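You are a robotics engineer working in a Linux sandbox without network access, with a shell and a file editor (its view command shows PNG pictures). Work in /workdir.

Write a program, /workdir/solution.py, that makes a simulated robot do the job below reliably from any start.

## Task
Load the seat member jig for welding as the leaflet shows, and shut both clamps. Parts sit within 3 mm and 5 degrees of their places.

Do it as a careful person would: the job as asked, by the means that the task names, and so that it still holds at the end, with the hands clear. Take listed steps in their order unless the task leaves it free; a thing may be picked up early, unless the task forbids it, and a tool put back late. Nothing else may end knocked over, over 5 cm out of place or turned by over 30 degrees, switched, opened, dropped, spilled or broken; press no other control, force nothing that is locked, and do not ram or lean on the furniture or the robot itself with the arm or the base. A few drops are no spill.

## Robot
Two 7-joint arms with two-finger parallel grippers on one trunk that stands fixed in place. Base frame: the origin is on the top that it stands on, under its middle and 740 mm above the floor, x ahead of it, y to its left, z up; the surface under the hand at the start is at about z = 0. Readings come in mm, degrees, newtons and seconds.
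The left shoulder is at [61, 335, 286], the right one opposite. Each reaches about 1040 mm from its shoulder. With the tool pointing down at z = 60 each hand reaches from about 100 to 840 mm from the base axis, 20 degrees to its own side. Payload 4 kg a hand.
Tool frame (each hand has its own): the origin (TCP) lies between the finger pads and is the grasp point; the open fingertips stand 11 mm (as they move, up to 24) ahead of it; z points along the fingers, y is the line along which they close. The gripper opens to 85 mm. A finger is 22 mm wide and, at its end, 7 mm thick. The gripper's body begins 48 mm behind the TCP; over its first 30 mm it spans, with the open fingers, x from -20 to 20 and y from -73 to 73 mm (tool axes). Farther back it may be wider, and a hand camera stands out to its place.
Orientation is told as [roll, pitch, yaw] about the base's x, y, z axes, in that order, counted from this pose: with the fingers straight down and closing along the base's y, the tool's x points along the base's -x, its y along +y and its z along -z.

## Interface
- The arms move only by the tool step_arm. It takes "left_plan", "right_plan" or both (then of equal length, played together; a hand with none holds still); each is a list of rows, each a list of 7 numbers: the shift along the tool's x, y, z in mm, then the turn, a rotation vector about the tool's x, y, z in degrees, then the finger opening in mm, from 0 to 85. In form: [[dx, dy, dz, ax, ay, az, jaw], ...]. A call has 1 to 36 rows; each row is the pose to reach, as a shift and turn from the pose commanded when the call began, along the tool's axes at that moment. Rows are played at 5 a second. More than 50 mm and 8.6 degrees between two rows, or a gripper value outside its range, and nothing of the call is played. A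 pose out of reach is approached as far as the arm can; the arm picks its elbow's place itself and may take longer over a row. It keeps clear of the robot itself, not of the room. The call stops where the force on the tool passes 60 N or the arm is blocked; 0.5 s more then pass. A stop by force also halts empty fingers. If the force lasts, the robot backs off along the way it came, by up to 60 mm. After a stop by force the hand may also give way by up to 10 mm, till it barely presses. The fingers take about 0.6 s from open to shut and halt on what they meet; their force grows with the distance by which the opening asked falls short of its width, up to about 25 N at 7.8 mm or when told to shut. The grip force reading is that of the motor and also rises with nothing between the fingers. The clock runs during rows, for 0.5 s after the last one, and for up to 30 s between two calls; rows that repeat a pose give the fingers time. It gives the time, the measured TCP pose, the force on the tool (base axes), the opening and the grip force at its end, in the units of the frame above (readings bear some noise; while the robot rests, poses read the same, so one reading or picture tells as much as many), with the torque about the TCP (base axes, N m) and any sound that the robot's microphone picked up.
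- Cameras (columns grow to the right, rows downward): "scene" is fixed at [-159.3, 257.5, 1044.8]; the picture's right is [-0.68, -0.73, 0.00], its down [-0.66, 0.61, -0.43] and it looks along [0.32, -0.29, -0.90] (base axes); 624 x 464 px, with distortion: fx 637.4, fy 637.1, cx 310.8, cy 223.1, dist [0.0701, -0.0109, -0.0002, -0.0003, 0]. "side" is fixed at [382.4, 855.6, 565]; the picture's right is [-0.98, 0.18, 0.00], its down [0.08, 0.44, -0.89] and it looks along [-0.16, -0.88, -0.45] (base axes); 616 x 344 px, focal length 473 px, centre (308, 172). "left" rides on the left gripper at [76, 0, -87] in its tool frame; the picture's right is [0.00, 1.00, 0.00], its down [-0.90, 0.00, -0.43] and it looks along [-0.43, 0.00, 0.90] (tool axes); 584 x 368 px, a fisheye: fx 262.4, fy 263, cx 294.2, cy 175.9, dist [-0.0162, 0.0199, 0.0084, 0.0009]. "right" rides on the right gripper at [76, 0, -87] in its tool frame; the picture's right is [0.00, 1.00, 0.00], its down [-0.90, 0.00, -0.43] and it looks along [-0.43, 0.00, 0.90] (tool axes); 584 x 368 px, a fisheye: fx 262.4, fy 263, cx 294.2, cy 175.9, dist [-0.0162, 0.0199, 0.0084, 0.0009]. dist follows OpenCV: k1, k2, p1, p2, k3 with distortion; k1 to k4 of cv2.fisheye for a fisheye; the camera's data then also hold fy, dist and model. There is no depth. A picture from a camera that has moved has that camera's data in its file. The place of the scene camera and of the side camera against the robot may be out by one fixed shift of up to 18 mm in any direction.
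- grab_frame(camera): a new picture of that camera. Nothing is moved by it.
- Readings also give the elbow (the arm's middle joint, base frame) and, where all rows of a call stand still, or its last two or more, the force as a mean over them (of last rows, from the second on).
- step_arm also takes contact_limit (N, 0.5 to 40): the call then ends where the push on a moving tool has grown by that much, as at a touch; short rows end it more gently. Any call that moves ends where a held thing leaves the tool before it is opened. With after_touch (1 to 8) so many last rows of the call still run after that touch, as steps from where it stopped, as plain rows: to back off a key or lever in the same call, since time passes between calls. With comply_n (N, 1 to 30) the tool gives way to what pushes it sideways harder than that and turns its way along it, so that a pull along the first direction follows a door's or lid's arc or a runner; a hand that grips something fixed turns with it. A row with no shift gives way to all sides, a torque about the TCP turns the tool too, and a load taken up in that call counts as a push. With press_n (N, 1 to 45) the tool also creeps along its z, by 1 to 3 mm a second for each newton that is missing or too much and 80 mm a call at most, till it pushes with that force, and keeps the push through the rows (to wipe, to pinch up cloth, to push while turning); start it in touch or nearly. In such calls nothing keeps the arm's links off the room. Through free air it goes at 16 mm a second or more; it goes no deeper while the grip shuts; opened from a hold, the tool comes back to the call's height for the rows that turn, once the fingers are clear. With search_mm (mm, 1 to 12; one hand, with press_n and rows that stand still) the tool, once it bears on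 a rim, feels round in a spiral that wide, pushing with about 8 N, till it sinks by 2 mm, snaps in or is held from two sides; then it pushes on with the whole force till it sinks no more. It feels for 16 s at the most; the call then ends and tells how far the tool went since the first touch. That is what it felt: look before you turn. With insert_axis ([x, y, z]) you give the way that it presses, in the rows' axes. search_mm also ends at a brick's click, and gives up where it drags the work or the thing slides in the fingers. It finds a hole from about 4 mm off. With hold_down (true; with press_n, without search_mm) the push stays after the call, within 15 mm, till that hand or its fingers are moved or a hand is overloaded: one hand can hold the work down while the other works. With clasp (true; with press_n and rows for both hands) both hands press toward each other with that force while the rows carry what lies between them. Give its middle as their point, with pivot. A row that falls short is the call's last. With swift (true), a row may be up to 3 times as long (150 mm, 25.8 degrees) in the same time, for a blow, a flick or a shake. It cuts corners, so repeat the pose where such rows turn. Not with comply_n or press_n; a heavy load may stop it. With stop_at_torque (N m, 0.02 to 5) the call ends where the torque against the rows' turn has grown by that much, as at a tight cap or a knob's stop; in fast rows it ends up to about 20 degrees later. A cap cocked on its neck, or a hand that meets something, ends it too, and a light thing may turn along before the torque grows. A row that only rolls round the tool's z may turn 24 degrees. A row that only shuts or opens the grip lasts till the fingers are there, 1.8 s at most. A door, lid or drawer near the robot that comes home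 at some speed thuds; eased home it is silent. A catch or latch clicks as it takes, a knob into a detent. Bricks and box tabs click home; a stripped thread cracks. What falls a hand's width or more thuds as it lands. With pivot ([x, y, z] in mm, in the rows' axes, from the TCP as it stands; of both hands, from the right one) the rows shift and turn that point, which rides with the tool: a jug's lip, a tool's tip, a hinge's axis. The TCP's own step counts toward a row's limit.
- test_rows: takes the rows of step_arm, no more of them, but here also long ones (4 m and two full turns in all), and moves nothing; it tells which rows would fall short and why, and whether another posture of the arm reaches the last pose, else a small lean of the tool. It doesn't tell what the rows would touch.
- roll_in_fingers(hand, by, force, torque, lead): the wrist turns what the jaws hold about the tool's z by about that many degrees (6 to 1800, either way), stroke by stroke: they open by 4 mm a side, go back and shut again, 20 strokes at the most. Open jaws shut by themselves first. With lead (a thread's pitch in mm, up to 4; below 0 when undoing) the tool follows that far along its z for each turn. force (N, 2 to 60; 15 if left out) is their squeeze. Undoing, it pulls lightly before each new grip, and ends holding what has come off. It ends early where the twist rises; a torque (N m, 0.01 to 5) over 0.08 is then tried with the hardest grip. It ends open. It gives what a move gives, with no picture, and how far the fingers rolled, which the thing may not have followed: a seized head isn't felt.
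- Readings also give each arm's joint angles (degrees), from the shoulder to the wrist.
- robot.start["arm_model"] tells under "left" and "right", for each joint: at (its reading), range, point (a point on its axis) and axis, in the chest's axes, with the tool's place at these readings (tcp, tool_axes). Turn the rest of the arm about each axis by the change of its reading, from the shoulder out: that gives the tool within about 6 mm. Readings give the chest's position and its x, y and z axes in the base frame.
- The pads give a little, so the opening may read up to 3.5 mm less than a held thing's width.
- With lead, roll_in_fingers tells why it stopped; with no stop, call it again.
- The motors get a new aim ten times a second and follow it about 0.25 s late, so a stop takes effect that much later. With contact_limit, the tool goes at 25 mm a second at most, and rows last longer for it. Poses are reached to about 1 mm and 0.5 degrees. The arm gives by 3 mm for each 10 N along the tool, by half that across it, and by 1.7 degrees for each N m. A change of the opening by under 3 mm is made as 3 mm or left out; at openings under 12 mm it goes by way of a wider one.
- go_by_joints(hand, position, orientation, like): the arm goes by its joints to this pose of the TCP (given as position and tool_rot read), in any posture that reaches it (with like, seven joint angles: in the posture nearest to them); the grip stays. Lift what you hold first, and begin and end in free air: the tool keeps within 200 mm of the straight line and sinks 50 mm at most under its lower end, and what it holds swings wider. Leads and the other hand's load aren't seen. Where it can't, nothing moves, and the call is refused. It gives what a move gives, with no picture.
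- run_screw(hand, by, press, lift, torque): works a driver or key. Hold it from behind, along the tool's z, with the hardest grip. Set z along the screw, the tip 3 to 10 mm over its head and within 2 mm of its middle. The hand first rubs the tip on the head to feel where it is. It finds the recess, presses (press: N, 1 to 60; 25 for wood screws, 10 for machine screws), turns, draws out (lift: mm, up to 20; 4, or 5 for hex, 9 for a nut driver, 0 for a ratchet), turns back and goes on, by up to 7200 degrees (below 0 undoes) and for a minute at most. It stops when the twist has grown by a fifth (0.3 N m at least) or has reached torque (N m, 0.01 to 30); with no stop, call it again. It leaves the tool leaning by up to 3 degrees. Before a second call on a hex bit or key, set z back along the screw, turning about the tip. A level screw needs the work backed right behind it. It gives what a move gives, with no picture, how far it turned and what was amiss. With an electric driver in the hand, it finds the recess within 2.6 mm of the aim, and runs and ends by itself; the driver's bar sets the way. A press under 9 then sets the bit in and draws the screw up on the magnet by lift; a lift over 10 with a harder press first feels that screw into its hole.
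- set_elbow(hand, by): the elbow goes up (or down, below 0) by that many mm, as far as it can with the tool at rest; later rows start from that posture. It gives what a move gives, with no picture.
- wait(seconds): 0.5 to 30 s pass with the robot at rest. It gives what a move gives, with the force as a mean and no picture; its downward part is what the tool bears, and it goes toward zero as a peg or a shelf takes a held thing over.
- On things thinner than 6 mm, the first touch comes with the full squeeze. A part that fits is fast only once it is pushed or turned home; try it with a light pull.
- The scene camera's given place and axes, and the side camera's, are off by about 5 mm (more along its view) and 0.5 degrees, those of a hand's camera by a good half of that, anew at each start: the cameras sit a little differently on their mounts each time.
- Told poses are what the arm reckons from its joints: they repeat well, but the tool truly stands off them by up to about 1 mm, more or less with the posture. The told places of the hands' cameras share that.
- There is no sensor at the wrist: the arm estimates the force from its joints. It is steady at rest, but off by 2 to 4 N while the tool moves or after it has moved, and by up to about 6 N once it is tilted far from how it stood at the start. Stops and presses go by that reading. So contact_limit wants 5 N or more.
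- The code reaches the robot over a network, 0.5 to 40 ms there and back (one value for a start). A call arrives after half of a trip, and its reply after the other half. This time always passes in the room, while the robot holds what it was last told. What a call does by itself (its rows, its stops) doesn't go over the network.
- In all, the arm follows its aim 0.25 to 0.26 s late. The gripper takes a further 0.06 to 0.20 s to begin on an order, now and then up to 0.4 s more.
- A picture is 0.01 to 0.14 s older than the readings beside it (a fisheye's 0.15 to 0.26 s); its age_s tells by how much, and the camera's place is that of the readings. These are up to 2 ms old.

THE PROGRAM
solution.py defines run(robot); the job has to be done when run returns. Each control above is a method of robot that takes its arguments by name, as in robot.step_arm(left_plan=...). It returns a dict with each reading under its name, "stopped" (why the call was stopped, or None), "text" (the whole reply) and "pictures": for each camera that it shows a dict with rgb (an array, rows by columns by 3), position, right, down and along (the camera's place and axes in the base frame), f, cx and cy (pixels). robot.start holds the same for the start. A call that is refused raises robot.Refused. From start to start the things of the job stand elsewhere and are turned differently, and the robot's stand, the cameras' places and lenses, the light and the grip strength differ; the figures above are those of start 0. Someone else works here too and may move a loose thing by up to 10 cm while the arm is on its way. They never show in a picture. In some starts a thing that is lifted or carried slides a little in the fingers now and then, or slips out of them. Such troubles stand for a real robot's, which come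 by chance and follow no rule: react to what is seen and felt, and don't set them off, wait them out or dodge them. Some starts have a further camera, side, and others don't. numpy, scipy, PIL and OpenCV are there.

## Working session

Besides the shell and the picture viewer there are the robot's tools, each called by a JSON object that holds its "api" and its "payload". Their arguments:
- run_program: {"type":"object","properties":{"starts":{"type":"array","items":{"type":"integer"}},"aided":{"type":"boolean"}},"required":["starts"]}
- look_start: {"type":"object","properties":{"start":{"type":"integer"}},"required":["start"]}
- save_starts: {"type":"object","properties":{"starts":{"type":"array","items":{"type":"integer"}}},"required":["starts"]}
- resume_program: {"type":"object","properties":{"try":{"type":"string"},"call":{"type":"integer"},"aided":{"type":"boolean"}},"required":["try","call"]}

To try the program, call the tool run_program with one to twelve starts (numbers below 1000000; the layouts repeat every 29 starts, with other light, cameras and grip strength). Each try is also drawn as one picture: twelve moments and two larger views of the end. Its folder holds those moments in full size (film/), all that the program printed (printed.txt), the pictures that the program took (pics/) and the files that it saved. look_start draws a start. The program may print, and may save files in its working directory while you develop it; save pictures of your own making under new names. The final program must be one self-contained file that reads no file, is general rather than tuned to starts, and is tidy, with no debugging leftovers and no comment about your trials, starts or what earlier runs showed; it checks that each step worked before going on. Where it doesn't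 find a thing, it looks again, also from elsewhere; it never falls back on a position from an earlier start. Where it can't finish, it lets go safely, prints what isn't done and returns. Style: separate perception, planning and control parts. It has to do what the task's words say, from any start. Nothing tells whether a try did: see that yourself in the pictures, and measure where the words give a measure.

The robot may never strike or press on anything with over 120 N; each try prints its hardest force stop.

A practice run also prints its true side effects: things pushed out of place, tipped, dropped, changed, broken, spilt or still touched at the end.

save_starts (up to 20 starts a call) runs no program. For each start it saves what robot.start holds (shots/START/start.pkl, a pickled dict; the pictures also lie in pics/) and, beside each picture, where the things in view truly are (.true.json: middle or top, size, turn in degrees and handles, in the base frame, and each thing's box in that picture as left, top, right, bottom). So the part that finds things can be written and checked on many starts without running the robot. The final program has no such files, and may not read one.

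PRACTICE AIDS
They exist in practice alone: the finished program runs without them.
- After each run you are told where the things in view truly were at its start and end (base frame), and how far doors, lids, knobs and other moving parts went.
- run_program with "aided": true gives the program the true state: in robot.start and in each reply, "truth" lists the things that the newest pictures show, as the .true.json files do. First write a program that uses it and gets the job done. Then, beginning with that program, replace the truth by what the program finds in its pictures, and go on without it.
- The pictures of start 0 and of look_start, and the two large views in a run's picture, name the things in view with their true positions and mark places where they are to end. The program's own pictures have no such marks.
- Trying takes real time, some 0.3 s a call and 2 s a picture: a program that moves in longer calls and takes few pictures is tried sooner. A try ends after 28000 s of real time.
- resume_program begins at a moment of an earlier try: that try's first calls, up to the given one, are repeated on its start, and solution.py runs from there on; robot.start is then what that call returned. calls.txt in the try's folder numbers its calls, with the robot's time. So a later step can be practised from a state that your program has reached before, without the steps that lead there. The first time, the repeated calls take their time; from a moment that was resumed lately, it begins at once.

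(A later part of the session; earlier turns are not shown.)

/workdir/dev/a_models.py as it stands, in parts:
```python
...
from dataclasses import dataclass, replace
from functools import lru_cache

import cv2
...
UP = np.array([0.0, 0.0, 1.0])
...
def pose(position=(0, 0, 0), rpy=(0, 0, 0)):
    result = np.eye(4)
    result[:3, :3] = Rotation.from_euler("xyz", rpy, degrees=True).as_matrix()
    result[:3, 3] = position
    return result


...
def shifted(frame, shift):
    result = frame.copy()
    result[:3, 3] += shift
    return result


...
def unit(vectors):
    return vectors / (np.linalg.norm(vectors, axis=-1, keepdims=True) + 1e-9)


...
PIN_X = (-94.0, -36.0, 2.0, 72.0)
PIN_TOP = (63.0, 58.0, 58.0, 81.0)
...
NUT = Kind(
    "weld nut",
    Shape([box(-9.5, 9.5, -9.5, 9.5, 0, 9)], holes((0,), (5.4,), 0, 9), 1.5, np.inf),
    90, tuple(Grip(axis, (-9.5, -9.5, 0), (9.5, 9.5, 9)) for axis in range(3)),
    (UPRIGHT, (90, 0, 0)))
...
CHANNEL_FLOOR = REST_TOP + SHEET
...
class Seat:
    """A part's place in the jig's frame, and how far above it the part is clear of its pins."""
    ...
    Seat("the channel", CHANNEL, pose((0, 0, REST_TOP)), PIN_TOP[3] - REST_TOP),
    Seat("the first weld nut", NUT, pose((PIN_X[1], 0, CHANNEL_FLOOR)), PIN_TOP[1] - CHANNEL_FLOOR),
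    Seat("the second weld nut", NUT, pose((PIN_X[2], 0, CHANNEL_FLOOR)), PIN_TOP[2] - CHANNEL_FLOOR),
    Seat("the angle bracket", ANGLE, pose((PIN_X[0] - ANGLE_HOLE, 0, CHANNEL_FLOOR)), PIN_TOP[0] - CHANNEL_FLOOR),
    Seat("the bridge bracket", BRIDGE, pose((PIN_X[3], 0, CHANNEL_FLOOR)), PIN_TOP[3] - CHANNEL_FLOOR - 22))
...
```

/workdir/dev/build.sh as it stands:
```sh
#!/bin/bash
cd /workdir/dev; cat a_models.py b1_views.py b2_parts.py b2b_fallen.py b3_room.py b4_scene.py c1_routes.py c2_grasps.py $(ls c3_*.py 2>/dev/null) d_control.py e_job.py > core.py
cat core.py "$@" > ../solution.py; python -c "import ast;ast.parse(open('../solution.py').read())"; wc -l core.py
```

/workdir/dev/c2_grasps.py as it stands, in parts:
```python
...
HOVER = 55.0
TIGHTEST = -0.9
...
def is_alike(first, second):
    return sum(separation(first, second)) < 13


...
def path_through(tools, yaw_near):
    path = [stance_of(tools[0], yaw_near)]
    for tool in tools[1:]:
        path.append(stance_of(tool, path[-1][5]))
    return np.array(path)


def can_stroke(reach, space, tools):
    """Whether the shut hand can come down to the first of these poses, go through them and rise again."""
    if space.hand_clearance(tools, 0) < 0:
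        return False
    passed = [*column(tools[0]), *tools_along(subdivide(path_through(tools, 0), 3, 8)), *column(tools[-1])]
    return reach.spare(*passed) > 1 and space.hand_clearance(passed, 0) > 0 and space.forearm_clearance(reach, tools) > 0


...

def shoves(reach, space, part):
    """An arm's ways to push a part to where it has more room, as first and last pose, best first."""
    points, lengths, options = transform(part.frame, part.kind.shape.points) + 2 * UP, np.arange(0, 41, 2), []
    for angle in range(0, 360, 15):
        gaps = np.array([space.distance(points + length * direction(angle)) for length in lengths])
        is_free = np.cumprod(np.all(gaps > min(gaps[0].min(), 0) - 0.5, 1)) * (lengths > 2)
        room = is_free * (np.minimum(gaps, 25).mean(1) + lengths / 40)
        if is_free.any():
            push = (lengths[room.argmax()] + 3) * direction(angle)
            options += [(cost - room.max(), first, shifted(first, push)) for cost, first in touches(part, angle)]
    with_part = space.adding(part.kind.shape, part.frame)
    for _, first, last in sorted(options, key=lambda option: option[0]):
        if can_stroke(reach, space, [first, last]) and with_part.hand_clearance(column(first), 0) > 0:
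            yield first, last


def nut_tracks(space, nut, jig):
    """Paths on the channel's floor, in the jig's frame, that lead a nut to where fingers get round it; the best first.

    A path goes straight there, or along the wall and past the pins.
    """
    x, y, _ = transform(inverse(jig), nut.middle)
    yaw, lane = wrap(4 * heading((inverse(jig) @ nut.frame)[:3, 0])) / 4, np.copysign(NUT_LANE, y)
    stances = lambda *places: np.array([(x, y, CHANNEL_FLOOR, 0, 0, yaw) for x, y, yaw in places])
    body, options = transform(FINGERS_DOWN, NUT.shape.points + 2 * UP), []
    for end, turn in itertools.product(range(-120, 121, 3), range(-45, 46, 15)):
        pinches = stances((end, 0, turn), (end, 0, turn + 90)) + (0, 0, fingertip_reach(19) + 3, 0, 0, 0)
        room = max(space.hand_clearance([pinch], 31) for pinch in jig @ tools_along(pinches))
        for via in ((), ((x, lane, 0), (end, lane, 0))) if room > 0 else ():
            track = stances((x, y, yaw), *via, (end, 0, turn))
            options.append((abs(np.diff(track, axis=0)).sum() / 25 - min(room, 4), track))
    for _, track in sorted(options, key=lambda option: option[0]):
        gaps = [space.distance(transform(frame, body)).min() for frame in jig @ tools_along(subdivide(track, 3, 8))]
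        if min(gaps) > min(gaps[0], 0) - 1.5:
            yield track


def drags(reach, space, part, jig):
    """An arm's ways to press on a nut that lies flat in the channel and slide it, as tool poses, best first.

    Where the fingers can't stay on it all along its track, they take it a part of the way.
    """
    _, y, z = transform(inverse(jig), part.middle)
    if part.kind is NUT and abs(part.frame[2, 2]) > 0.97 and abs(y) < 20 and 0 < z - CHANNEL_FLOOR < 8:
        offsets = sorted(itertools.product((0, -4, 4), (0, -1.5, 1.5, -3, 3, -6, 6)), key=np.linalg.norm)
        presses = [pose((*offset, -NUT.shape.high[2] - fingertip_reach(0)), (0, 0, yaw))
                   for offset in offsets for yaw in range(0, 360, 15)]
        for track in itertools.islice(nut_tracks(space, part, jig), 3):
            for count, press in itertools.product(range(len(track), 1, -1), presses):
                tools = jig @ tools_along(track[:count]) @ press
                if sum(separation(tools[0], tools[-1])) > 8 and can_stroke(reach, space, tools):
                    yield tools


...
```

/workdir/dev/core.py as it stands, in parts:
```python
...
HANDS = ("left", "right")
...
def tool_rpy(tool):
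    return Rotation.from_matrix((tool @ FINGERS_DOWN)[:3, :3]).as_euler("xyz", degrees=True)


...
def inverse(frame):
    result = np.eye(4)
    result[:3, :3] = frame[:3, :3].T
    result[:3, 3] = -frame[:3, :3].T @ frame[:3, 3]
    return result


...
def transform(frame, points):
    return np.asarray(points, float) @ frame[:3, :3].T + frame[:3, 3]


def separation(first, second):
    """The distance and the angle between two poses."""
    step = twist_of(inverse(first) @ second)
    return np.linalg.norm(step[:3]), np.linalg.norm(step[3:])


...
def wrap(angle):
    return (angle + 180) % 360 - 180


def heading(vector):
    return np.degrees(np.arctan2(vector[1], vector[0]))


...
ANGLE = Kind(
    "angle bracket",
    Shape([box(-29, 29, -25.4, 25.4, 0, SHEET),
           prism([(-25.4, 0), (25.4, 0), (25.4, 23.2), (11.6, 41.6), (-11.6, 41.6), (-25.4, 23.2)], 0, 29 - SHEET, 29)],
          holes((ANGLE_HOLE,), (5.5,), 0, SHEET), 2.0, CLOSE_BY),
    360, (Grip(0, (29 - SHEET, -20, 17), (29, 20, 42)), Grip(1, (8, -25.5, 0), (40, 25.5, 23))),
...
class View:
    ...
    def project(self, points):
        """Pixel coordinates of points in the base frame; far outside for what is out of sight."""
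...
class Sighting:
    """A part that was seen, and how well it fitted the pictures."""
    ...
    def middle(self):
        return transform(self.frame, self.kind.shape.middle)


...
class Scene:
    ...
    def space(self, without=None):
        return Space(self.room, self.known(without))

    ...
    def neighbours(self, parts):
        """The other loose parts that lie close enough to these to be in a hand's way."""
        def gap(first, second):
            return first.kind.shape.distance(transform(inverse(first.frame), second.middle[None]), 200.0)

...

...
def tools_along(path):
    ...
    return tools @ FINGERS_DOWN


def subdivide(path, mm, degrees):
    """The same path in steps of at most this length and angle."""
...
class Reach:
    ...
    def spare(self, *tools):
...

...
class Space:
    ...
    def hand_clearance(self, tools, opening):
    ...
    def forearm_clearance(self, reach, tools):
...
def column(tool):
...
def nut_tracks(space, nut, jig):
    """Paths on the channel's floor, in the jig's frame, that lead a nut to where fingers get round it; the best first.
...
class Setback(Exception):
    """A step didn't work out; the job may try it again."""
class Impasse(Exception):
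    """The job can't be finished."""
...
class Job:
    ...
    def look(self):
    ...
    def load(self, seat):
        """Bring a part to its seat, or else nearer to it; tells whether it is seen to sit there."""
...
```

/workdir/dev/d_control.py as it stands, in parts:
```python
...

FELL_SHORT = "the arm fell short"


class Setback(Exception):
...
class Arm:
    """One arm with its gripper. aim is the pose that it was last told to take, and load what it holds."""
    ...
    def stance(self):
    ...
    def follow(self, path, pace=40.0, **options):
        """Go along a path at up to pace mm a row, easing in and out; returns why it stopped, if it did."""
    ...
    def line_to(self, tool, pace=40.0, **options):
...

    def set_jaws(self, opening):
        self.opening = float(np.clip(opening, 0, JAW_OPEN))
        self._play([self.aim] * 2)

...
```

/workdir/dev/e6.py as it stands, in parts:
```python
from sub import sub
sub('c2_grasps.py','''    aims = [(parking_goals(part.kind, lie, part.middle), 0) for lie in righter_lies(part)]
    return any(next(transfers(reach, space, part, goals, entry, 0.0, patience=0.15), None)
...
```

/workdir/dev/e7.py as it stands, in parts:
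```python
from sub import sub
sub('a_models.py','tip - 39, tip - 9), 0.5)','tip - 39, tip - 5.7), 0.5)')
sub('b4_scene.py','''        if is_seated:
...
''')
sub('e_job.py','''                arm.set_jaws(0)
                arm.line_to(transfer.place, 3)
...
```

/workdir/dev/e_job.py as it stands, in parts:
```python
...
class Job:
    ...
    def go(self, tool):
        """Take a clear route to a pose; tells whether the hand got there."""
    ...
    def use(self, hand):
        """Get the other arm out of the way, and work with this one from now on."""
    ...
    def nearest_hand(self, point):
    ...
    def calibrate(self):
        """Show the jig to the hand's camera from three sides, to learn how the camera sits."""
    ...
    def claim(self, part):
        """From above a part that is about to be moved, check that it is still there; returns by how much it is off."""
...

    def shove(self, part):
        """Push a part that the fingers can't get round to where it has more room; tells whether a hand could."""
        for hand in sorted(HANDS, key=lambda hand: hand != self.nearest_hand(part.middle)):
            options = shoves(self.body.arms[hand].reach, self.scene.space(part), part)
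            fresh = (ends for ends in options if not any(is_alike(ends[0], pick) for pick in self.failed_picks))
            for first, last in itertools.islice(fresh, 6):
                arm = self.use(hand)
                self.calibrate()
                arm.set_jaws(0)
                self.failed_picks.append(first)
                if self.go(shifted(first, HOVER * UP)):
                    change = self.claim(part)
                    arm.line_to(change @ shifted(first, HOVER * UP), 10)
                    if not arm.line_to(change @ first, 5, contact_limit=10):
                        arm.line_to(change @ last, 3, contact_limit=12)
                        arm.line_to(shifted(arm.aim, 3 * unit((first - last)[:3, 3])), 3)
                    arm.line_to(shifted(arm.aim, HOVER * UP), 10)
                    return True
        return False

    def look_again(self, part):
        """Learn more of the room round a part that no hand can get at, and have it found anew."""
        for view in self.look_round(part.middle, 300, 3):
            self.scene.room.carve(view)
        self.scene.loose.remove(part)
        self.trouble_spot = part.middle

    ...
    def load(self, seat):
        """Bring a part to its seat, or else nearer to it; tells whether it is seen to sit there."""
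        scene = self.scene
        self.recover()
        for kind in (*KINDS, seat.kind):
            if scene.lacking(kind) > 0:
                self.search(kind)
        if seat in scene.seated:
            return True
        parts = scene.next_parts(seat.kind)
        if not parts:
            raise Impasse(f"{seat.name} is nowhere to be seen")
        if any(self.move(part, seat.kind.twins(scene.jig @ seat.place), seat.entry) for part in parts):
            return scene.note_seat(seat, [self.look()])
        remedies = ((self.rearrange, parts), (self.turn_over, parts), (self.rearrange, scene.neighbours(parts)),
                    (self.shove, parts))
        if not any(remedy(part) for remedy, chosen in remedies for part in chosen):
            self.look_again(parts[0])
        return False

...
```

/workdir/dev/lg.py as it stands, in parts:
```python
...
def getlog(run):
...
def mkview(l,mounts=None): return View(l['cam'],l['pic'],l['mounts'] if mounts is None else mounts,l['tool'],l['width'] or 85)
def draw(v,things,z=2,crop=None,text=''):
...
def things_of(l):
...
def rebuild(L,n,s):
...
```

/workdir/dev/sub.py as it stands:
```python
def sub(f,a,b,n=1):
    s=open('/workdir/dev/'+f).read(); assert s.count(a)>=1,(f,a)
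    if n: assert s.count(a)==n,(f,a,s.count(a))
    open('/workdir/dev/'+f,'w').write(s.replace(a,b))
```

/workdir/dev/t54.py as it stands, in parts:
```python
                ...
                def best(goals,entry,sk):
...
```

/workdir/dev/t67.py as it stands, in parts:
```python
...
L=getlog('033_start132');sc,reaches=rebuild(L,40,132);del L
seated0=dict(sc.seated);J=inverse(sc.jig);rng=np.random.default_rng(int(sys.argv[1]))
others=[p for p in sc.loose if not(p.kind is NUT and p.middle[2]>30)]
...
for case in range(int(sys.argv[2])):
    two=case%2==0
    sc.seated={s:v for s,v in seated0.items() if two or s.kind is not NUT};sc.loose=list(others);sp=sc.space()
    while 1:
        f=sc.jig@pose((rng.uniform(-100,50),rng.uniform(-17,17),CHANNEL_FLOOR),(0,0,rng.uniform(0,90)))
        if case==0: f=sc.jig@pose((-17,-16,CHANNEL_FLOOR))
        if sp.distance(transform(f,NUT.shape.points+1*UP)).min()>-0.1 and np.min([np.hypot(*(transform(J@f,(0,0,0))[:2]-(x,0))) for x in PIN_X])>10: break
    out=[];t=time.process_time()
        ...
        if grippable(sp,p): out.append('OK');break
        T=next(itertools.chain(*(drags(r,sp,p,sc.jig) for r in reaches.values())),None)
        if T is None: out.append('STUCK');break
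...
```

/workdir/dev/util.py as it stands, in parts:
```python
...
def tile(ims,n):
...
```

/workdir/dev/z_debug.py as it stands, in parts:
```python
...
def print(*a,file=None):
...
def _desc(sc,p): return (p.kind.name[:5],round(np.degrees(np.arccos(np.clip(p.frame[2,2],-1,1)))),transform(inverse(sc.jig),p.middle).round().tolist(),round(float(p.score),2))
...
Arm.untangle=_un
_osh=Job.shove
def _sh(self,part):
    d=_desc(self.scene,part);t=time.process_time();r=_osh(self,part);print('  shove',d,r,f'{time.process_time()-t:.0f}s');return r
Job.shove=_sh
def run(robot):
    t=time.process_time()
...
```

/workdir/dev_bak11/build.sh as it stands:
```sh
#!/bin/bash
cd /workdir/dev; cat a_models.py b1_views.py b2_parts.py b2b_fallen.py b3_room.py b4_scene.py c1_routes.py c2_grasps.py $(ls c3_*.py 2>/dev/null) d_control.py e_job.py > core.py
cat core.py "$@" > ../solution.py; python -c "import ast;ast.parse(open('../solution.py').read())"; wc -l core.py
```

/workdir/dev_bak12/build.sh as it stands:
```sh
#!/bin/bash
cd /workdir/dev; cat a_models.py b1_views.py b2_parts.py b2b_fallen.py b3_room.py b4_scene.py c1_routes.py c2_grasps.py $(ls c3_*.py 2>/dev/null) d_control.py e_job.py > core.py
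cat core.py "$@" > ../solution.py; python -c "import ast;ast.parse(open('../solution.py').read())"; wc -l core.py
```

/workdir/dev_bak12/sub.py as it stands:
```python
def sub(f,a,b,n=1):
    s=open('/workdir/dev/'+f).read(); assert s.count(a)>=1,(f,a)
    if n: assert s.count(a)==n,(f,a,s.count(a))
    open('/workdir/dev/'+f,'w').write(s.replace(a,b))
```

```bash
cd /workdir; cat > dev/t68.py <<'E'
from lg import *
L=getlog('033_start132')
t=[t for l in L[:16] for t in things_of(l) if 'leaflet' in t['name']][0];print(t)
c=np.array(t['centre'],float);best=sorted(range(len(L)),key=lambda n:(np.linalg.norm(mkview(L[n]).eye-c-(0,0,150)) if L[n]['cam'] in HANDS and np.all(abs(mkview(L[n]).project(c)-(292,184))<(170,110)) else 1e9))
cv2.imwrite('/workdir/pics/a.png',tile([draw(mkview(L[n]),[],3,(c,420,420),f'#{n}') for n in best[:2]],2))
E
cd dev; python t68.py
```

```text
{'name': 'leaflet', 'centre': [490.0, 99.0, 133.0], 'size': [420.0, 193.0, 265.0], 'yaw': -89.0, 'tilt': 0, 'foot_top_z': [0.0, 265.0]}
```

View /workdir/pics/a.png

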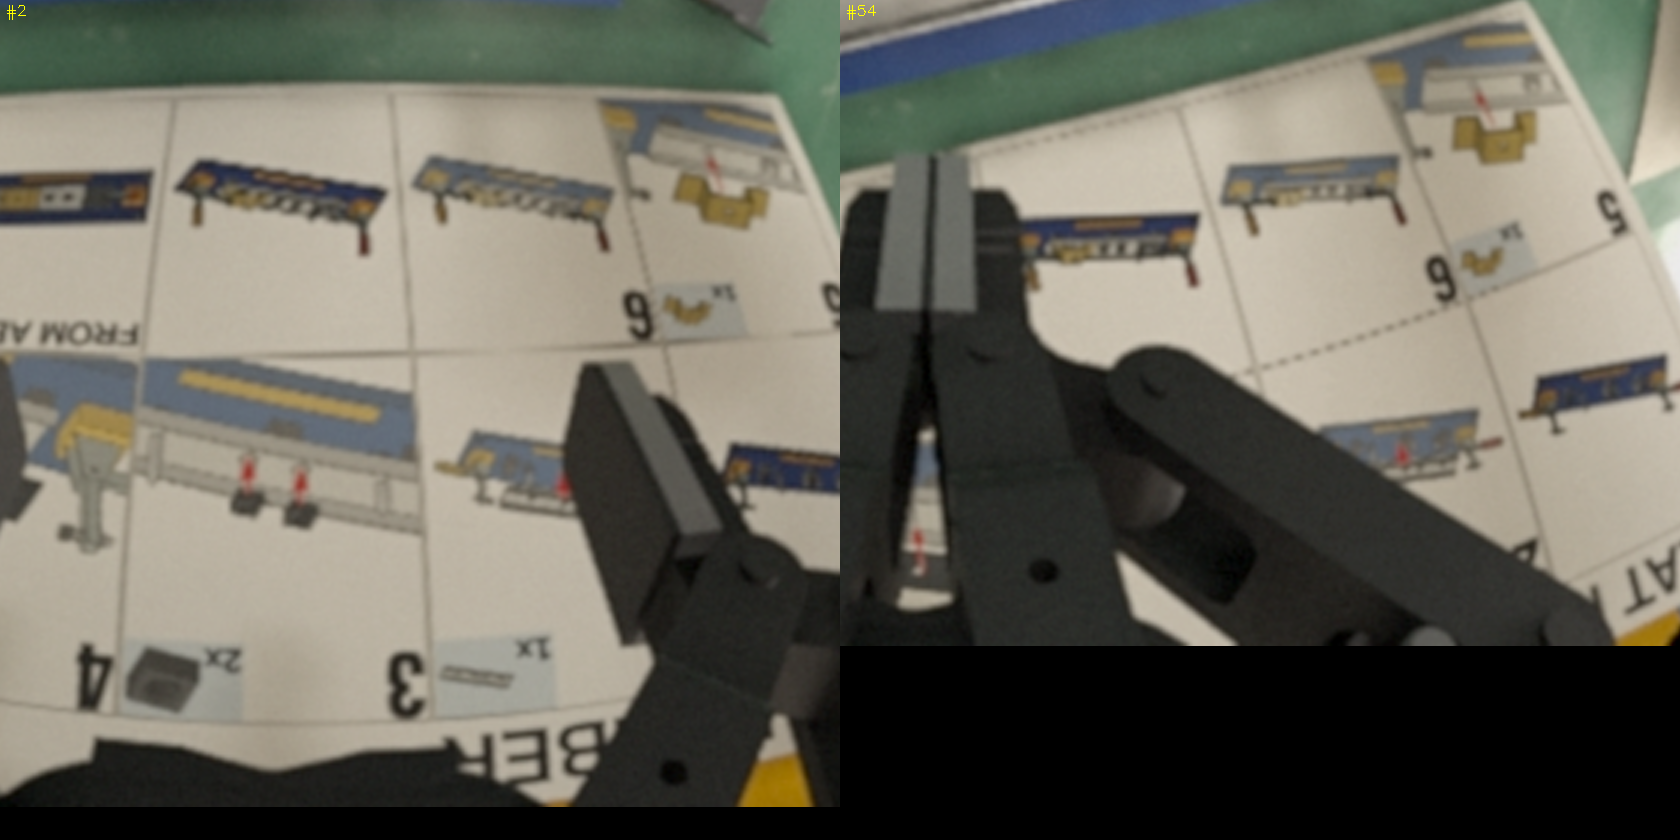

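```bash
cd /workdir; cat > /tmp/ed.py <<'E'
import sys,re;sys.path.insert(0,'/workdir/dev')
from sub import sub
sub('a_models.py','''    Seat("the first weld nut", NUT, pose((PIN_X[1], 0, CHANNEL_FLOOR)), PIN_TOP[1] - CHANNEL_FLOOR),
    Seat("the second weld nut", NUT, pose((PIN_X[2], 0, CHANNEL_FLOOR)), PIN_TOP[2] - CHANNEL_FLOOR),
''','''    Seat("the first weld nut", NUT, pose((PIN_X[2], 0, CHANNEL_FLOOR)), PIN_TOP[2] - CHANNEL_FLOOR),
    Seat("the second weld nut", NUT, pose((PIN_X[1], 0, CHANNEL_FLOOR)), PIN_TOP[1] - CHANNEL_FLOOR),
''')
sub('c2_grasps.py','''        for via in ((), ((x, lane, 0), (end, lane, 0))) if room > 0 else ():
''','''        for via in [(), *(((x + step, lane, 0), (end, lane, 0)) for step in (0, -5, 5))] if room > 0 else ():
''')
sub('c2_grasps.py','''def shoves(reach, space, part):
    """An arm's ways to push a part to where it has more room, as first and last pose, best first."""''','''def shoves(reach, space, part):
    """An arm's ways to push a part to where it has more room, as tool poses, best first."""''')
s=open('/workdir/dev/e_job.py').read()
a=s.index('    def shove(self, part):');b=s.index('    def look_again')
s=s[:a]+'''    def nudge(self, part, plan, act):
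        """Move a part with the shut fingers, by one of the ways that a plan gives; tells whether a hand could."""
        for hand in sorted(HANDS, key=lambda hand: hand != self.nearest_hand(part.middle)):
            options = plan(self.body.arms[hand].reach, self.scene.space(part), part)
            fresh = (tools for tools in options if not any(is_alike(tools[0], pick) for pick in self.failed_picks))
            for tools in itertools.islice(fresh, 6):
                arm = self.use(hand)
                self.calibrate()
                arm.set_jaws(0)
                self.failed_picks.append(tools[0])
                if self.go(shifted(tools[0], HOVER * UP)):
                    tools = self.claim(part) @ tools
                    arm.line_to(shifted(tools[0], HOVER * UP), 10)
                    act(arm, tools)
                    arm.line_to(shifted(arm.aim, HOVER * UP), 10)
                    return True
        return False

    def shove(self, part):
        return self.nudge(part, shoves, Arm.shove)

    def drag(self, part):
        return self.nudge(part, partial(drags, self.scene.jig), Arm.drag)

'''+s[b:]
open('/workdir/dev/e_job.py','w').write(s)
sub('e_job.py','''        remedies = ((self.rearrange, parts), (self.turn_over, parts), (self.rearrange, scene.neighbours(parts)),
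                    (self.shove, parts))
''','''        remedies = ((self.rearrange, parts), (self.turn_over, parts), (self.rearrange, scene.neighbours(parts)),
                    (self.drag, parts), (self.shove, parts))
''')
sub('a_models.py','from functools import lru_cache\n','from functools import lru_cache, partial\n')
sub('c2_grasps.py','def drags(reach, space, part, jig):','def drags(jig, reach, space, part):')
sub('d_control.py','''    def set_jaws(self, opening):''','''    def shove(self, tools):
        """Come down beside a part, push it along and draw back a little."""
        first, last = tools
        if not self.line_to(first, 5, contact_limit=10):
            self.line_to(last, 3, contact_limit=12)
            self.line_to(shifted(self.aim, 3 * unit((first - last)[:3, 3])), 3)

    def drag(self, tools):
        """Come down on a part till the fingertips touch it, and keep pressing on it through these poses."""
        self.line_to(shifted(tools[0], 5 * UP), 10, contact_limit=10)
        if self.line_to(shifted(tools[0], -4 * UP), 1.5, contact_limit=6):
            path = path_through(tools, self.stance[5])
            path[:, 2] = self.aim[2, 3]
            self.follow(path, 4, press_n=DRAG_PRESS)

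    def set_jaws(self, opening):''')
sub('d_control.py','FELL_SHORT = "the arm fell short"\n','FELL_SHORT = "the arm fell short"\nDRAG_PRESS = 8.0\n')
E
python /tmp/ed.py; cd dev; python - <<'E'
s=open('t67.py').read()
s=s.replace("seated0=dict(sc.seated);","seated0={s:(Sighting(NUT,sc.jig@s.place,1) if s.kind is NUT else v) for s,v in sc.seated.items()};").replace("drags(r,sp,p,sc.jig)","drags(sc.jig,r,sp,p)").replace("two=case%2==0","two=case%4!=3").replace("        if case==0: f=sc.jig@pose((-17,-16,CHANNEL_FLOOR))\n","")
open('t67.py','w').write(s)
E
timeout 560 python t67.py 1 70
```

```text
True [(42.0, -6.0, 38), 'OK'] 0
True [(-51.0, 10.0, 27), (-63.0, 0.0, 44), 'OK'] 3
True [(-69.0, -8.0, -22), (-70.0, 0.0, -43), 'OK'] 2
False [(44.0, 8.0, -41), 'OK'] 1
True [(-58.0, -12.0, -3), (-64.0, 1.0, 43), 'OK'] 6
True [(-78.0, 11.0, -29), (-69.0, -0.0, -44), 'OK'] 2
True [(-71.0, -14.0, -13), (-69.0, 0.0, 43), 'OK'] 5
False [(-68.0, 5.0, -18), (-70.0, -0.0, -43), 'OK'] 2
True [(34.0, -3.0, -37), 'OK'] 1
True [(24.0, 13.0, -31), (39.0, 0.0, 42), 'OK'] 2
True [(-75.0, -4.0, 29), 'OK'] 1
False [(30.0, 4.0, -17), 'OK'] 1
True [(49.0, -9.0, 23), (39.0, -0.0, 45), 'OK'] 2
True [(-53.0, -6.0, -38), 'OK'] 1
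True [(46.0, 9.0, -19), (39.0, -0.0, 44), 'OK'] 2
False [(-24.0, 10.0, 27), (36.0, 0.0, 1), 'OK'] 4
True [(45.0, -3.0, 27), (39.0, -1.0, 44), 'OK'] 2
True [(-65.0, 12.0, 35), (-67.0, -1.0, -43), 'OK'] 2
True [(41.0, -10.0, -1), 'OK'] 1
False [(-57.0, 8.0, 40), (-63.0, 1.0, -45), 'OK'] 2
True [(27.0, 4.0, -17), (40.0, -1.0, -45), 'OK'] 2
True [(-28.0, -13.0, 20), 'STUCK'] 19
True [(-62.0, -14.0, -3), (-63.0, -0.0, -44), 'OK'] 5
False [(43.0, -12.0, -44), (39.0, 0.0, 44), 'OK'] 2
True [(-71.0, 1.0, 41), 'OK'] 0
True [(-60.0, -7.0, 9), (-62.0, 0.0, 42), 'OK'] 3
True [(-77.0, -4.0, 2), (-70.0, -0.0, 44), 'OK'] 3
False [(-49.0, -13.0, 35), (-62.0, -0.0, 44), 'OK'] 2
True [(39.0, 4.0, 11), 'OK'] 0
True [(-96.0, -15.0, -3), 'OK'] 1
True [(-58.0, 2.0, -40), 'OK'] 0
False [(45.0, -1.0, -15), (36.0, -0.0, -1), 'OK'] 2
True [(42.0, 5.0, -37), 'OK'] 0
True [(-79.0, 16.0, 0), 'OK'] 1
True [(-93.0, -15.0, 7), 'OK'] 2
False [(-59.0, 3.0, -18), (-63.0, -0.0, -43), 'OK'] 2
True [(25.0, -11.0, -34), (39.0, 1.0, 40), 'OK'] 2
True [(-68.0, 9.0, 25), (-69.0, 0.0, 43), 'OK'] 2
True [(-74.0, -1.0, 34), (-70.0, -0.0, -44), 'OK'] 2
False [(-69.0, -5.0, -41), 'OK'] 0
True [(42.0, 11.0, -2), 'OK'] 2
True [(-70.0, -1.0, 35), 'OK'] 0
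True [(48.0, -3.0, 27), (39.0, 1.0, 45), 'OK'] 2
False [(-57.0, 15.0, -3), (-63.0, 0.0, 43), 'OK'] 6
True [(-67.0, -6.0, -41), 'OK'] 0
True [(-74.0, 4.0, 3), (-68.0, 0.0, 40), 'OK'] 3
True [(-61.0, -4.0, -42), 'OK'] 0
False [(-76.0, -8.0, 38), (-68.0, 0.0, -44), 'OK'] 3
True [(38.0, 12.0, 20), 'OK'] 1
True [(-75.0, 14.0, 14), (-69.0, 0.0, -41), 'OK'] 5
True [(-17.0, 14.0, 0), 'OK'] 1
False [(-76.0, 7.0, 36), (-70.0, 1.0, -45), 'OK'] 2
True [(-59.0, 4.0, -18), (-63.0, -0.0, -44), 'OK'] 2
True [(34.0, -3.0, 24), (39.0, 0.0, 44), 'OK'] 2
True [(-20.0, -5.0, -11), 'STUCK'] 22
False [(-69.0, 2.0, -20), (-69.0, -1.0, -45), 'OK'] 2
True [(-52.0, 7.0, -42), (-62.0, -0.0, 44), 'OK'] 2
True [(-51.0, 15.0, -3), (-63.0, -1.0, 44), 'OK'] 6
True [(-73.0, 11.0, 27), (-69.0, 0.0, 43), 'OK'] 2
False [(-74.0, -15.0, 7), (-69.0, 1.0, -43), 'OK'] 5
True [(-22.0, -13.0, -43), (-23.0, -16.0, 2), 'STUCK'] 34
True [(47.0, 8.0, -15), (39.0, 0.0, -44), 'OK'] 3
True [(-67.0, -5.0, 35), 'OK'] 0
False [(43.0, -9.0, 15), (36.0, 1.0, 1), 'OK'] 2
True [(29.0, 14.0, -6), 'OK'] 2
True [(-57.0, 4.0, -15), (-63.0, 1.0, 44), 'OK'] 3
True [(-67.0, -0.0, 9), (-66.0, -0.0, -42), 'OK'] 3
False [(-44.0, -13.0, -43), (-63.0, 0.0, -44), 'OK'] 3
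True [(27.0, 7.0, 18), (39.0, -0.0, 43), 'OK'] 3
True [(-76.0, 11.0, -20), (-69.0, -1.0, -43), 'OK'] 3
```

```bash
cd /workdir/dev; cat > t69.py <<'E'
from lg import *
L=getlog('033_start132');sc,reaches=rebuild(L,40,132);del L
sc.seated={s:(Sighting(NUT,sc.jig@s.place,1) if s.kind is NUT else v) for s,v in sc.seated.items()};J=inverse(sc.jig)
sc.loose=[p for p in sc.loose if not(p.kind is NUT and p.middle[2]>30)];sp=sc.space()
for c in ((-23,-16,2),(-20,-5,-11),(-28,-13,20)):
    p=Sighting(NUT,sc.jig@pose((*c[:2],CHANNEL_FLOOR),(0,0,c[2])),1)
    for m in itertools.islice(nut_tracks(sp,p,sc.jig),5):
        print(c,m[:,[0,1,5]].round().tolist())
        for off in (0,-1.5,1.5):
            T=sc.jig@tools_along(subdivide(m,6,15))@pose((0,off,-33),(0,0,0))
            print('    ',off,np.array([sp.hand_clearance([t],0) for t in T]).round(1))
E
python t69.py
```

```text
(-23, -16, 2) [[-23.0, -16.0, 2.0], [-23.0, -16.0, 0.0], [-63.0, -16.0, 0.0], [-63.0, 0.0, -45.0]]
     0 [ 0.8  0.8 -0.4 -0.4 -0.4 -0.   0.9  0.9  1.   1.1  5.8  6.4]
     -1.5 [0.1 0.4 0.4 0.4 0.4 0.4 0.4 0.4 0.4 1.  4.5 7.1]
     1.5 [ 0.8  0.8 -1.7 -1.8 -1.7 -1.2  0.9  0.9  1.   2.6  5.7  5.4]
(-23, -16, 2) [[-23.0, -16.0, 2.0], [-28.0, -16.0, 0.0], [-63.0, -16.0, 0.0], [-63.0, 0.0, -45.0]]
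     0 [ 0.8 -0.4 -0.4 -0.3 -0.2  0.9  0.9  1.   1.1  5.8  6.4]
     -1.5 [0.1 0.4 0.4 0.4 0.4 0.4 0.4 0.4 1.  4.5 7.1]
     1.5 [ 0.8 -1.8 -1.8 -1.6 -1.4  0.9  0.9  1.   2.6  5.7  5.4]
(-23, -16, 2) [[-23.0, -16.0, 2.0], [-23.0, -16.0, 0.0], [-63.0, -16.0, 0.0], [-63.0, 0.0, 45.0]]
     0 [ 0.8  0.8 -0.4 -0.4 -0.4 -0.   0.9  0.9  1.   1.1  5.8  6.4]
     -1.5 [0.1 0.4 0.4 0.4 0.4 0.4 0.4 0.4 0.4 1.  4.5 5.4]
     1.5 [ 0.8  0.8 -1.7 -1.8 -1.7 -1.2  0.9  0.9  1.   2.6  7.1  7.1]
(-23, -16, 2) [[-23.0, -16.0, 2.0], [-28.0, -16.0, 0.0], [-63.0, -16.0, 0.0], [-63.0, 0.0, 45.0]]
     0 [ 0.8 -0.4 -0.4 -0.3 -0.2  0.9  0.9  1.   1.1  5.8  6.4]
     -1.5 [0.1 0.4 0.4 0.4 0.4 0.4 0.4 0.4 1.  4.5 5.4]
     1.5 [ 0.8 -1.8 -1.8 -1.6 -1.4  0.9  0.9  1.   2.6  7.1  7.1]
(-23, -16, 2) [[-23.0, -16.0, 2.0], [-23.0, -16.0, 0.0], [-66.0, -16.0, 0.0], [-66.0, 0.0, -45.0]]
     0 [ 0.8  0.8 -0.4 -0.4 -0.2 -0.4  0.9  0.9  1.   1.   1.1  5.8  6.3]
     -1.5 [0.1 0.4 0.4 0.4 0.4 0.4 0.4 0.4 0.4 0.4 1.  4.5 5.8]
     1.5 [ 0.8  0.8 -1.8 -1.7 -1.4 -1.8  0.9  0.9  1.   1.   2.6  6.5  6.4]
(-20, -5, -11) [[-20.0, -5.0, -11.0], [-20.0, -16.0, 0.0], [-63.0, -16.0, 0.0], [-63.0, 0.0, -45.0]]
     0 [-0.7 -0.2  0.5  0.3 -0.4 -0.2 -0.4  0.5  0.9  0.9  1.   1.1  5.8  6.4]
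     -1.5 [-0.4 -0.   0.4  0.4  0.4  0.4  0.4  0.4  0.4  0.4  0.4  1.   4.5  7.1]
     1.5 [-1.  -0.3  0.5 -0.7 -1.8 -1.4 -1.7 -0.5  0.9  0.9  1.   2.6  5.7  5.4]
(-20, -5, -11) [[-20.0, -5.0, -11.0], [-25.0, -16.0, 0.0], [-63.0, -16.0, 0.0], [-63.0, 0.0, -45.0]]
     0 [-0.7 -1.5 -1.2  0.6 -0.4 -0.2 -0.4  0.4  0.9  0.9  1.   1.1  5.8  6.4]
     -1.5 [-0.4 -1.5  0.1  0.4  0.4  0.4  0.4  0.4  0.4  0.4  0.4  1.   4.5  7.1]
     1.5 [-1.  -1.3 -2.4 -0.4 -1.7 -1.4 -1.8 -0.6  0.9  0.9  1.   2.6  5.7  5.4]
(-20, -5, -11) [[-20.0, -5.0, -11.0], [-20.0, -16.0, 0.0], [-63.0, -16.0, 0.0], [-63.0, 0.0, 45.0]]
     0 [-0.7 -0.2  0.5  0.3 -0.4 -0.2 -0.4  0.5  0.9  0.9  1.   1.1  5.8  6.4]
     -1.5 [-0.4 -0.   0.4  0.4  0.4  0.4  0.4  0.4  0.4  0.4  0.4  1.   4.5  5.4]
     1.5 [-1.  -0.3  0.5 -0.7 -1.8 -1.4 -1.7 -0.5  0.9  0.9  1.   2.6  7.1  7.1]
(-20, -5, -11) [[-20.0, -5.0, -11.0], [-25.0, -16.0, 0.0], [-63.0, -16.0, 0.0], [-63.0, 0.0, 45.0]]
     0 [-0.7 -1.5 -1.2  0.6 -0.4 -0.2 -0.4  0.4  0.9  0.9  1.   1.1  5.8  6.4]
     -1.5 [-0.4 -1.5  0.1  0.4  0.4  0.4  0.4  0.4  0.4  0.4  0.4  1.   4.5  5.4]
     1.5 [-1.  -1.3 -2.4 -0.4 -1.7 -1.4 -1.8 -0.6  0.9  0.9  1.   2.6  7.1  7.1]
(-20, -5, -11) [[-20.0, -5.0, -11.0], [-20.0, -16.0, 0.0], [-66.0, -16.0, 0.0], [-66.0, 0.0, -45.0]]
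     0 [-0.7 -0.2  0.5  0.1 -0.4 -0.4 -0.3  0.9  0.9  1.   1.   1.1  5.8  6.3]
     -1.5 [-0.4 -0.   0.4  0.4  0.4  0.4  0.4  0.4  0.4  0.4  0.4  1.   4.5  5.8]
     1.5 [-1.  -0.3  0.5 -0.9 -1.8 -1.8 -1.6  0.9  0.9  1.   1.   2.6  6.5  6.4]
(-28, -13, 20) [[-28.0, -13.0, 20.0], [-28.0, -16.0, 0.0], [-63.0, -16.0, 0.0], [-63.0, 0.0, -45.0]]
     0 [-1.1 -0.7 -0.4 -0.4 -0.3 -0.2  0.9  0.9  1.   1.1  5.8  6.4]
     -1.5 [0.2 0.2 0.4 0.4 0.4 0.4 0.4 0.4 0.4 1.  4.5 7.1]
     1.5 [-2.1 -2.1 -1.8 -1.8 -1.6 -1.4  0.9  0.9  1.   2.6  5.7  5.4]
(-28, -13, 20) [[-28.0, -13.0, 20.0], [-33.0, -16.0, 0.0], [-63.0, -16.0, 0.0], [-63.0, 0.0, -45.0]]
     0 [-1.1 -0.9 -0.2 -0.2 -0.3  0.9  0.9  1.   1.1  5.8  6.4]
     -1.5 [0.2 0.2 0.4 0.4 0.4 0.4 0.4 0.4 1.  4.5 7.1]
     1.5 [-2.1 -2.  -1.5 -1.5 -1.6  0.9  0.9  1.   2.6  5.7  5.4]
(-28, -13, 20) [[-28.0, -13.0, 20.0], [-28.0, -16.0, 0.0], [-63.0, -16.0, 0.0], [-63.0, 0.0, 45.0]]
     0 [-1.1 -0.7 -0.4 -0.4 -0.3 -0.2  0.9  0.9  1.   1.1  5.8  6.4]
     -1.5 [0.2 0.2 0.4 0.4 0.4 0.4 0.4 0.4 0.4 1.  4.5 5.4]
     1.5 [-2.1 -2.1 -1.8 -1.8 -1.6 -1.4  0.9  0.9  1.   2.6  7.1  7.1]
(-28, -13, 20) [[-28.0, -13.0, 20.0], [-33.0, -16.0, 0.0], [-63.0, -16.0, 0.0], [-63.0, 0.0, 45.0]]
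     0 [-1.1 -0.9 -0.2 -0.2 -0.3  0.9  0.9  1.   1.1  5.8  6.4]
     -1.5 [0.2 0.2 0.4 0.4 0.4 0.4 0.4 0.4 1.  4.5 5.4]
     1.5 [-2.1 -2.  -1.5 -1.5 -1.6  0.9  0.9  1.   2.6  7.1  7.1]
(-28, -13, 20) [[-28.0, -13.0, 20.0], [-28.0, -16.0, 0.0], [-66.0, -16.0, 0.0], [-66.0, 0.0, -45.0]]
     0 [-1.1 -0.7 -0.4 -0.4 -0.3 -0.4  0.9  0.9  1.   1.   1.1  5.8  6.3]
     -1.5 [0.2 0.2 0.4 0.4 0.4 0.4 0.4 0.4 0.4 0.4 1.  4.5 5.8]
     1.5 [-2.1 -2.1 -1.8 -1.6 -1.5 -1.8  0.9  0.9  1.   1.   2.6  6.5  6.4]
```

```bash
cd /workdir/dev; cat > t69.py <<'E'
from lg import *
L=getlog('033_start132');sc,reaches=rebuild(L,40,132);del L
sc.seated={s:(Sighting(NUT,sc.jig@s.place,1) if s.kind is NUT else v) for s,v in sc.seated.items()};J=inverse(sc.jig)
sc.loose=[p for p in sc.loose if not(p.kind is NUT and p.middle[2]>30)];sp=sc.space()
for c in ((-23,-16,2),(-23.4,-15.6,2),(-23,-16.4,2),(-20,-5,-11),(-28,-13,20),(-28.4,-13.4,20)):
    p=Sighting(NUT,sc.jig@pose((*c[:2],CHANNEL_FLOOR),(0,0,c[2])),1)
    m=next(nut_tracks(sp,p,sc.jig));print(c,m[:,[0,1,5]].round().tolist())
    for yaw in (0,180):
        tools=sc.jig@tools_along(m)@pose((0,-1.5,-33),(0,0,yaw))
        passed = [*column(tools[0]), *tools_along(subdivide(path_through(tools, 0), 3, 8)), *column(tools[-1])]
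        print('   ',yaw,round(sp.hand_clearance(passed,0),2),[(round(r.spare(*passed)),round(sp.forearm_clearance(r,tools))) for r in reaches.values()])
    print([(T is not None) and len(T) for T in (next(drags(sc.jig,r,sp,p),None) for r in reaches.values())])
E
python t69.py
```

```text
(-23, -16, 2) [[-23.0, -16.0, 2.0], [-23.0, -16.0, 0.0], [-63.0, -16.0, 0.0], [-63.0, 0.0, -45.0]]
    0 0.05 [(15, 28), (27, 28)]
    180 0.05 [(18, 28), (-16, 28)]
[4, 4]
(-23.4, -15.6, 2) [[-23.0, -16.0, 2.0], [-23.0, -16.0, 0.0], [-63.0, -16.0, 0.0], [-63.0, 0.0, -45.0]]
    0 0.43 [(15, 28), (27, 28)]
    180 0.43 [(18, 28), (-16, 28)]
[4, 4]
(-23, -16.4, 2) [[-23.0, -16.0, 2.0], [-23.0, -16.0, 0.0], [-63.0, -16.0, 0.0], [-63.0, 0.0, -45.0]]
    0 -0.35 [(15, 28), (27, 28)]
    180 -0.35 [(18, 28), (-16, 28)]
[False, False]
(-20, -5, -11) [[-20.0, -5.0, -11.0], [-20.0, -16.0, 0.0], [-63.0, -16.0, 0.0], [-63.0, 0.0, -45.0]]
    0 -0.44 [(17, 28), (27, 28)]
    180 -0.44 [(18, 28), (-16, 28)]
[2, 2]
(-28, -13, 20) [[-28.0, -13.0, 20.0], [-28.0, -16.0, 0.0], [-63.0, -16.0, 0.0], [-63.0, 0.0, -45.0]]
    0 0.16 [(-2, 28), (27, 28)]
    180 0.16 [(18, 28), (-16, 28)]
[4, 4]
(-28.4, -13.4, 20) [[-28.0, -13.0, 20.0], [-28.0, -16.0, 0.0], [-63.0, -16.0, 0.0], [-63.0, 0.0, -45.0]]
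    0 -0.19 [(-2, 28), (27, 28)]
    180 -0.19 [(18, 28), (-16, 28)]
[4, 4]
```

```bash
cd /workdir; cat > /tmp/ed.py <<'E'
import sys,re;sys.path.insert(0,'/workdir/dev')
from sub import sub
sub('c2_grasps.py','''def can_stroke(reach, space, tools):
    """Whether the shut hand can come down to the first of these poses, go through them and rise again."""
    if space.hand_clearance(tools, 0) < 0:
        return False
    passed = [*column(tools[0]), *tools_along(subdivide(path_through(tools, 0), 3, 8)), *column(tools[-1])]
    return reach.spare(*passed) > 1 and space.hand_clearance(passed, 0) > 0 and space.forearm_clearance(reach, tools) > 0
''','''def can_stroke(reach, space, tools, least=0.0):
    """Whether the shut hand can come down to the first of these poses, go through them and rise again."""
    if reach.spare(*tools) < 1 or space.hand_clearance(tools, 0) < least:
        return False
    passed = [*column(tools[0]), *tools_along(subdivide(path_through(tools, 0), 3, 8)), *column(tools[-1])]
    return (reach.spare(*passed) > 1 and space.hand_clearance(passed, 0) > least
            and space.forearm_clearance(reach, tools) > 0)
''')
sub('c2_grasps.py','''            for count, press in itertools.product(range(len(track), 1, -1), presses):
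                tools = jig @ tools_along(track[:count]) @ press
                if sum(separation(tools[0], tools[-1])) > 8 and can_stroke(reach, space, tools):
''','''            for count, least, press in itertools.product(range(len(track), 1, -1), (0, TIGHTEST), presses):
                tools = jig @ tools_along(track[:count]) @ press
                if sum(separation(tools[0], tools[-1])) > 8 and can_stroke(reach, space, tools, least):
''')
E
python /tmp/ed.py; cd dev; sed -i 's/rng.uniform(-100,50)/rng.uniform(*map(float,sys.argv[3:5]))/' t67.py; timeout 560 python t67.py 2 40 -45 15
```

```text
True [(-22.0, -11.0, 31), (-63.0, 0.0, -44), 'OK'] 7
True [(-18.0, 14.0, -15), (-63.0, 0.0, -40), 'OK'] 8
True [(-31.0, -15.0, 15), 'OK'] 1
False [(-23.0, -14.0, 14), (36.0, 1.0, 4), 'OK'] 5
True [(-19.0, -9.0, -10), (-18.0, -16.0, 3), (-62.0, -0.0, -43), 'OK'] 19
True [(-17.0, -9.0, 15), (-62.0, -1.0, -43), 'OK'] 7
True [(-23.0, 13.0, 29), (-64.0, -0.0, 44), 'OK'] 7
False [(13.0, 12.0, -43), (27.0, 0.0, 42), 'OK'] 2
True [(-44.0, 14.0, 21), 'OK'] 0
True [(-20.0, -13.0, 41), (-63.0, 1.0, 44), 'OK'] 8
True [(-23.0, 12.0, -28), (-63.0, -0.0, 42), 'OK'] 7
False [(-14.0, -15.0, -2), (36.0, -0.0, -1), 'OK'] 7
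True [(-35.0, 15.0, -14), 'OK'] 2
True [(-21.0, 12.0, 8), (-63.0, 0.0, 41), 'OK'] 9
True [(-21.0, -14.0, 13), (-62.0, 1.0, 44), 'OK'] 7
False [(-44.0, -14.0, -11), (-63.0, -1.0, 45), 'OK'] 7
True [(-29.0, 14.0, -11), (-63.0, -0.0, -43), 'OK'] 8
True [(-27.0, -14.0, 21), (-63.0, -1.0, 45), 'OK'] 6
True [(-20.0, -1.0, 19), (-20.0, -16.0, -1), 'OK'] 11
False [(-14.0, -4.0, 14), (36.0, 0.0, 3), 'OK'] 5
True [(-20.0, 3.0, -7), (-20.0, 16.0, 1), (-62.0, 1.0, 39), 'OK'] 17
True [(-17.0, -11.0, 21), (-63.0, -0.0, -44), 'OK'] 7
True [(-24.0, -10.0, -18), (-24.0, -16.0, 4), (-63.0, -0.0, 43), 'OK'] 18
False [(-16.0, 9.0, 20), (36.0, 0.0, 4), 'OK'] 4
True [(-21.0, -12.0, 35), (-62.0, 1.0, -45), 'OK'] 7
True [(-44.0, 15.0, -1), (-62.0, -1.0, -45), 'OK'] 7
True [(-18.0, -11.0, 28), (-63.0, 0.0, 44), 'OK'] 8
False [(-22.0, 6.0, 13), (36.0, 0.0, -1), 'OK'] 5
True [(-18.0, -2.0, -4), (-18.0, -16.0, 1), (-64.0, -1.0, -44), 'OK'] 18
True [(-23.0, -13.0, -20), (-63.0, -1.0, 43), 'OK'] 6
True [(-17.0, 4.0, -1), (-17.0, 17.0, 2), (-63.0, 0.0, -42), 'OK'] 17
False [(-14.0, -13.0, 13), (35.0, 1.0, -3), 'OK'] 5
True [(-45.0, 12.0, 21), 'OK'] 1
True [(-20.0, -4.0, -8), (-62.0, -0.0, -43), 'OK'] 7
True [(-19.0, 9.0, -28), (-63.0, -0.0, -45), 'OK'] 7
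False [(-30.0, 13.0, -19), 'OK'] 1
True [(-20.0, -3.0, 6), (-19.0, -16.0, 1), (-64.0, -0.0, 44), 'OK'] 17
True [(-45.0, -16.0, 1), 'OK'] 2
True [(-41.0, -14.0, -3), 'OK'] 2
False [(-21.0, 13.0, 5), (37.0, -1.0, -5), 'OK'] 7
```

```bash
cd /workdir; cat > dev/z_inject2.py <<'E'


# ---- practice only: let go of the nuts over the channel, to exercise the drag
_odl=Job.deliver;_INJ={}
def _dl(self,goal,entry):
    arm=self.arm;kind=arm.load.kind
    if 'rng' not in _INJ:
        st=self.body.robot.start;_INJ['rng']=np.random.default_rng(int(abs(st['left_position'][0]*1000+st['right_position'][1]*77)));_INJ['which']={1,2}
    rng=_INJ['rng'];k=len(self.scene.seated)
    if entry and k in _INJ['which']:
        _INJ['which'].discard(k);J=self.scene.jig
        x=rng.uniform(-22,-14) if k==2 or rng.random()<.4 else rng.uniform(-75,-55)
        at=J@pose((x,rng.choice([-1,1])*rng.uniform(3,12),CHANNEL_FLOOR+24))
        g=goal.copy();g[:3,3]=0;g=pose(rpy=(0,0,rng.uniform(-25,25)))@g;g[:3,3]=at[:3,3]
        if self.go(shifted(g,12*UP)@inverse(arm.load.held)):
            arm.line_to(g@inverse(arm.load.held),4,contact_limit=8)
            arm.set_jaws(arm.load.width+8);arm.line_to(shifted(arm.aim,30*UP),20);arm.set_jaws(0)
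            raise Setback(f'INJECTED drop of {kind.name} at {transform(inverse(self.scene.jig),arm.aim[:3,3]).round()}')
    return _odl(self,goal,entry)
Job.deliver=_dl
_old=Job.load
def _ld(self,seat):
    if seat.kind is ANGLE: raise Impasse('practice ends here')
    return _old(self,seat)
Job.load=_ld
E
python - <<'E'
s=open('/workdir/dev/z_debug.py').read()
s=s.replace("""_osh=Job.shove
def _sh(self,part):
    d=_desc(self.scene,part);t=time.process_time();r=_osh(self,part);print('  shove',d,r,f'{time.process_time()-t:.0f}s');return r
Job.shove=_sh
""","""_osh=Job.nudge
def _sh(self,part,plan,act):
    def act2(arm,tools):
        J=inverse(self.scene.jig);print('  nudge way',[(*(J@a)[:3,3].round(1).tolist(),int(tool_rpy(J@a)[2])) for a in tools]);act(arm,tools);print('  ended',(J@arm.tool)[:3,3],int(tool_rpy(J@arm.tool)[2]));self.look()
    d=_desc(self.scene,part);t=time.process_time();r=_osh(self,part,plan,act2);print(act.__name__,d,round(wrap(4*heading((inverse(self.scene.jig)@part.frame)[:3,0]))/4),r,f'{time.process_time()-t:.0f}s');return r
Job.nudge=_sh
""")
open('/workdir/dev/z_debug.py','w').write(s)
E
dev/build.sh z_debug.py z_inject2.py
```

```text
2617 core.py
```

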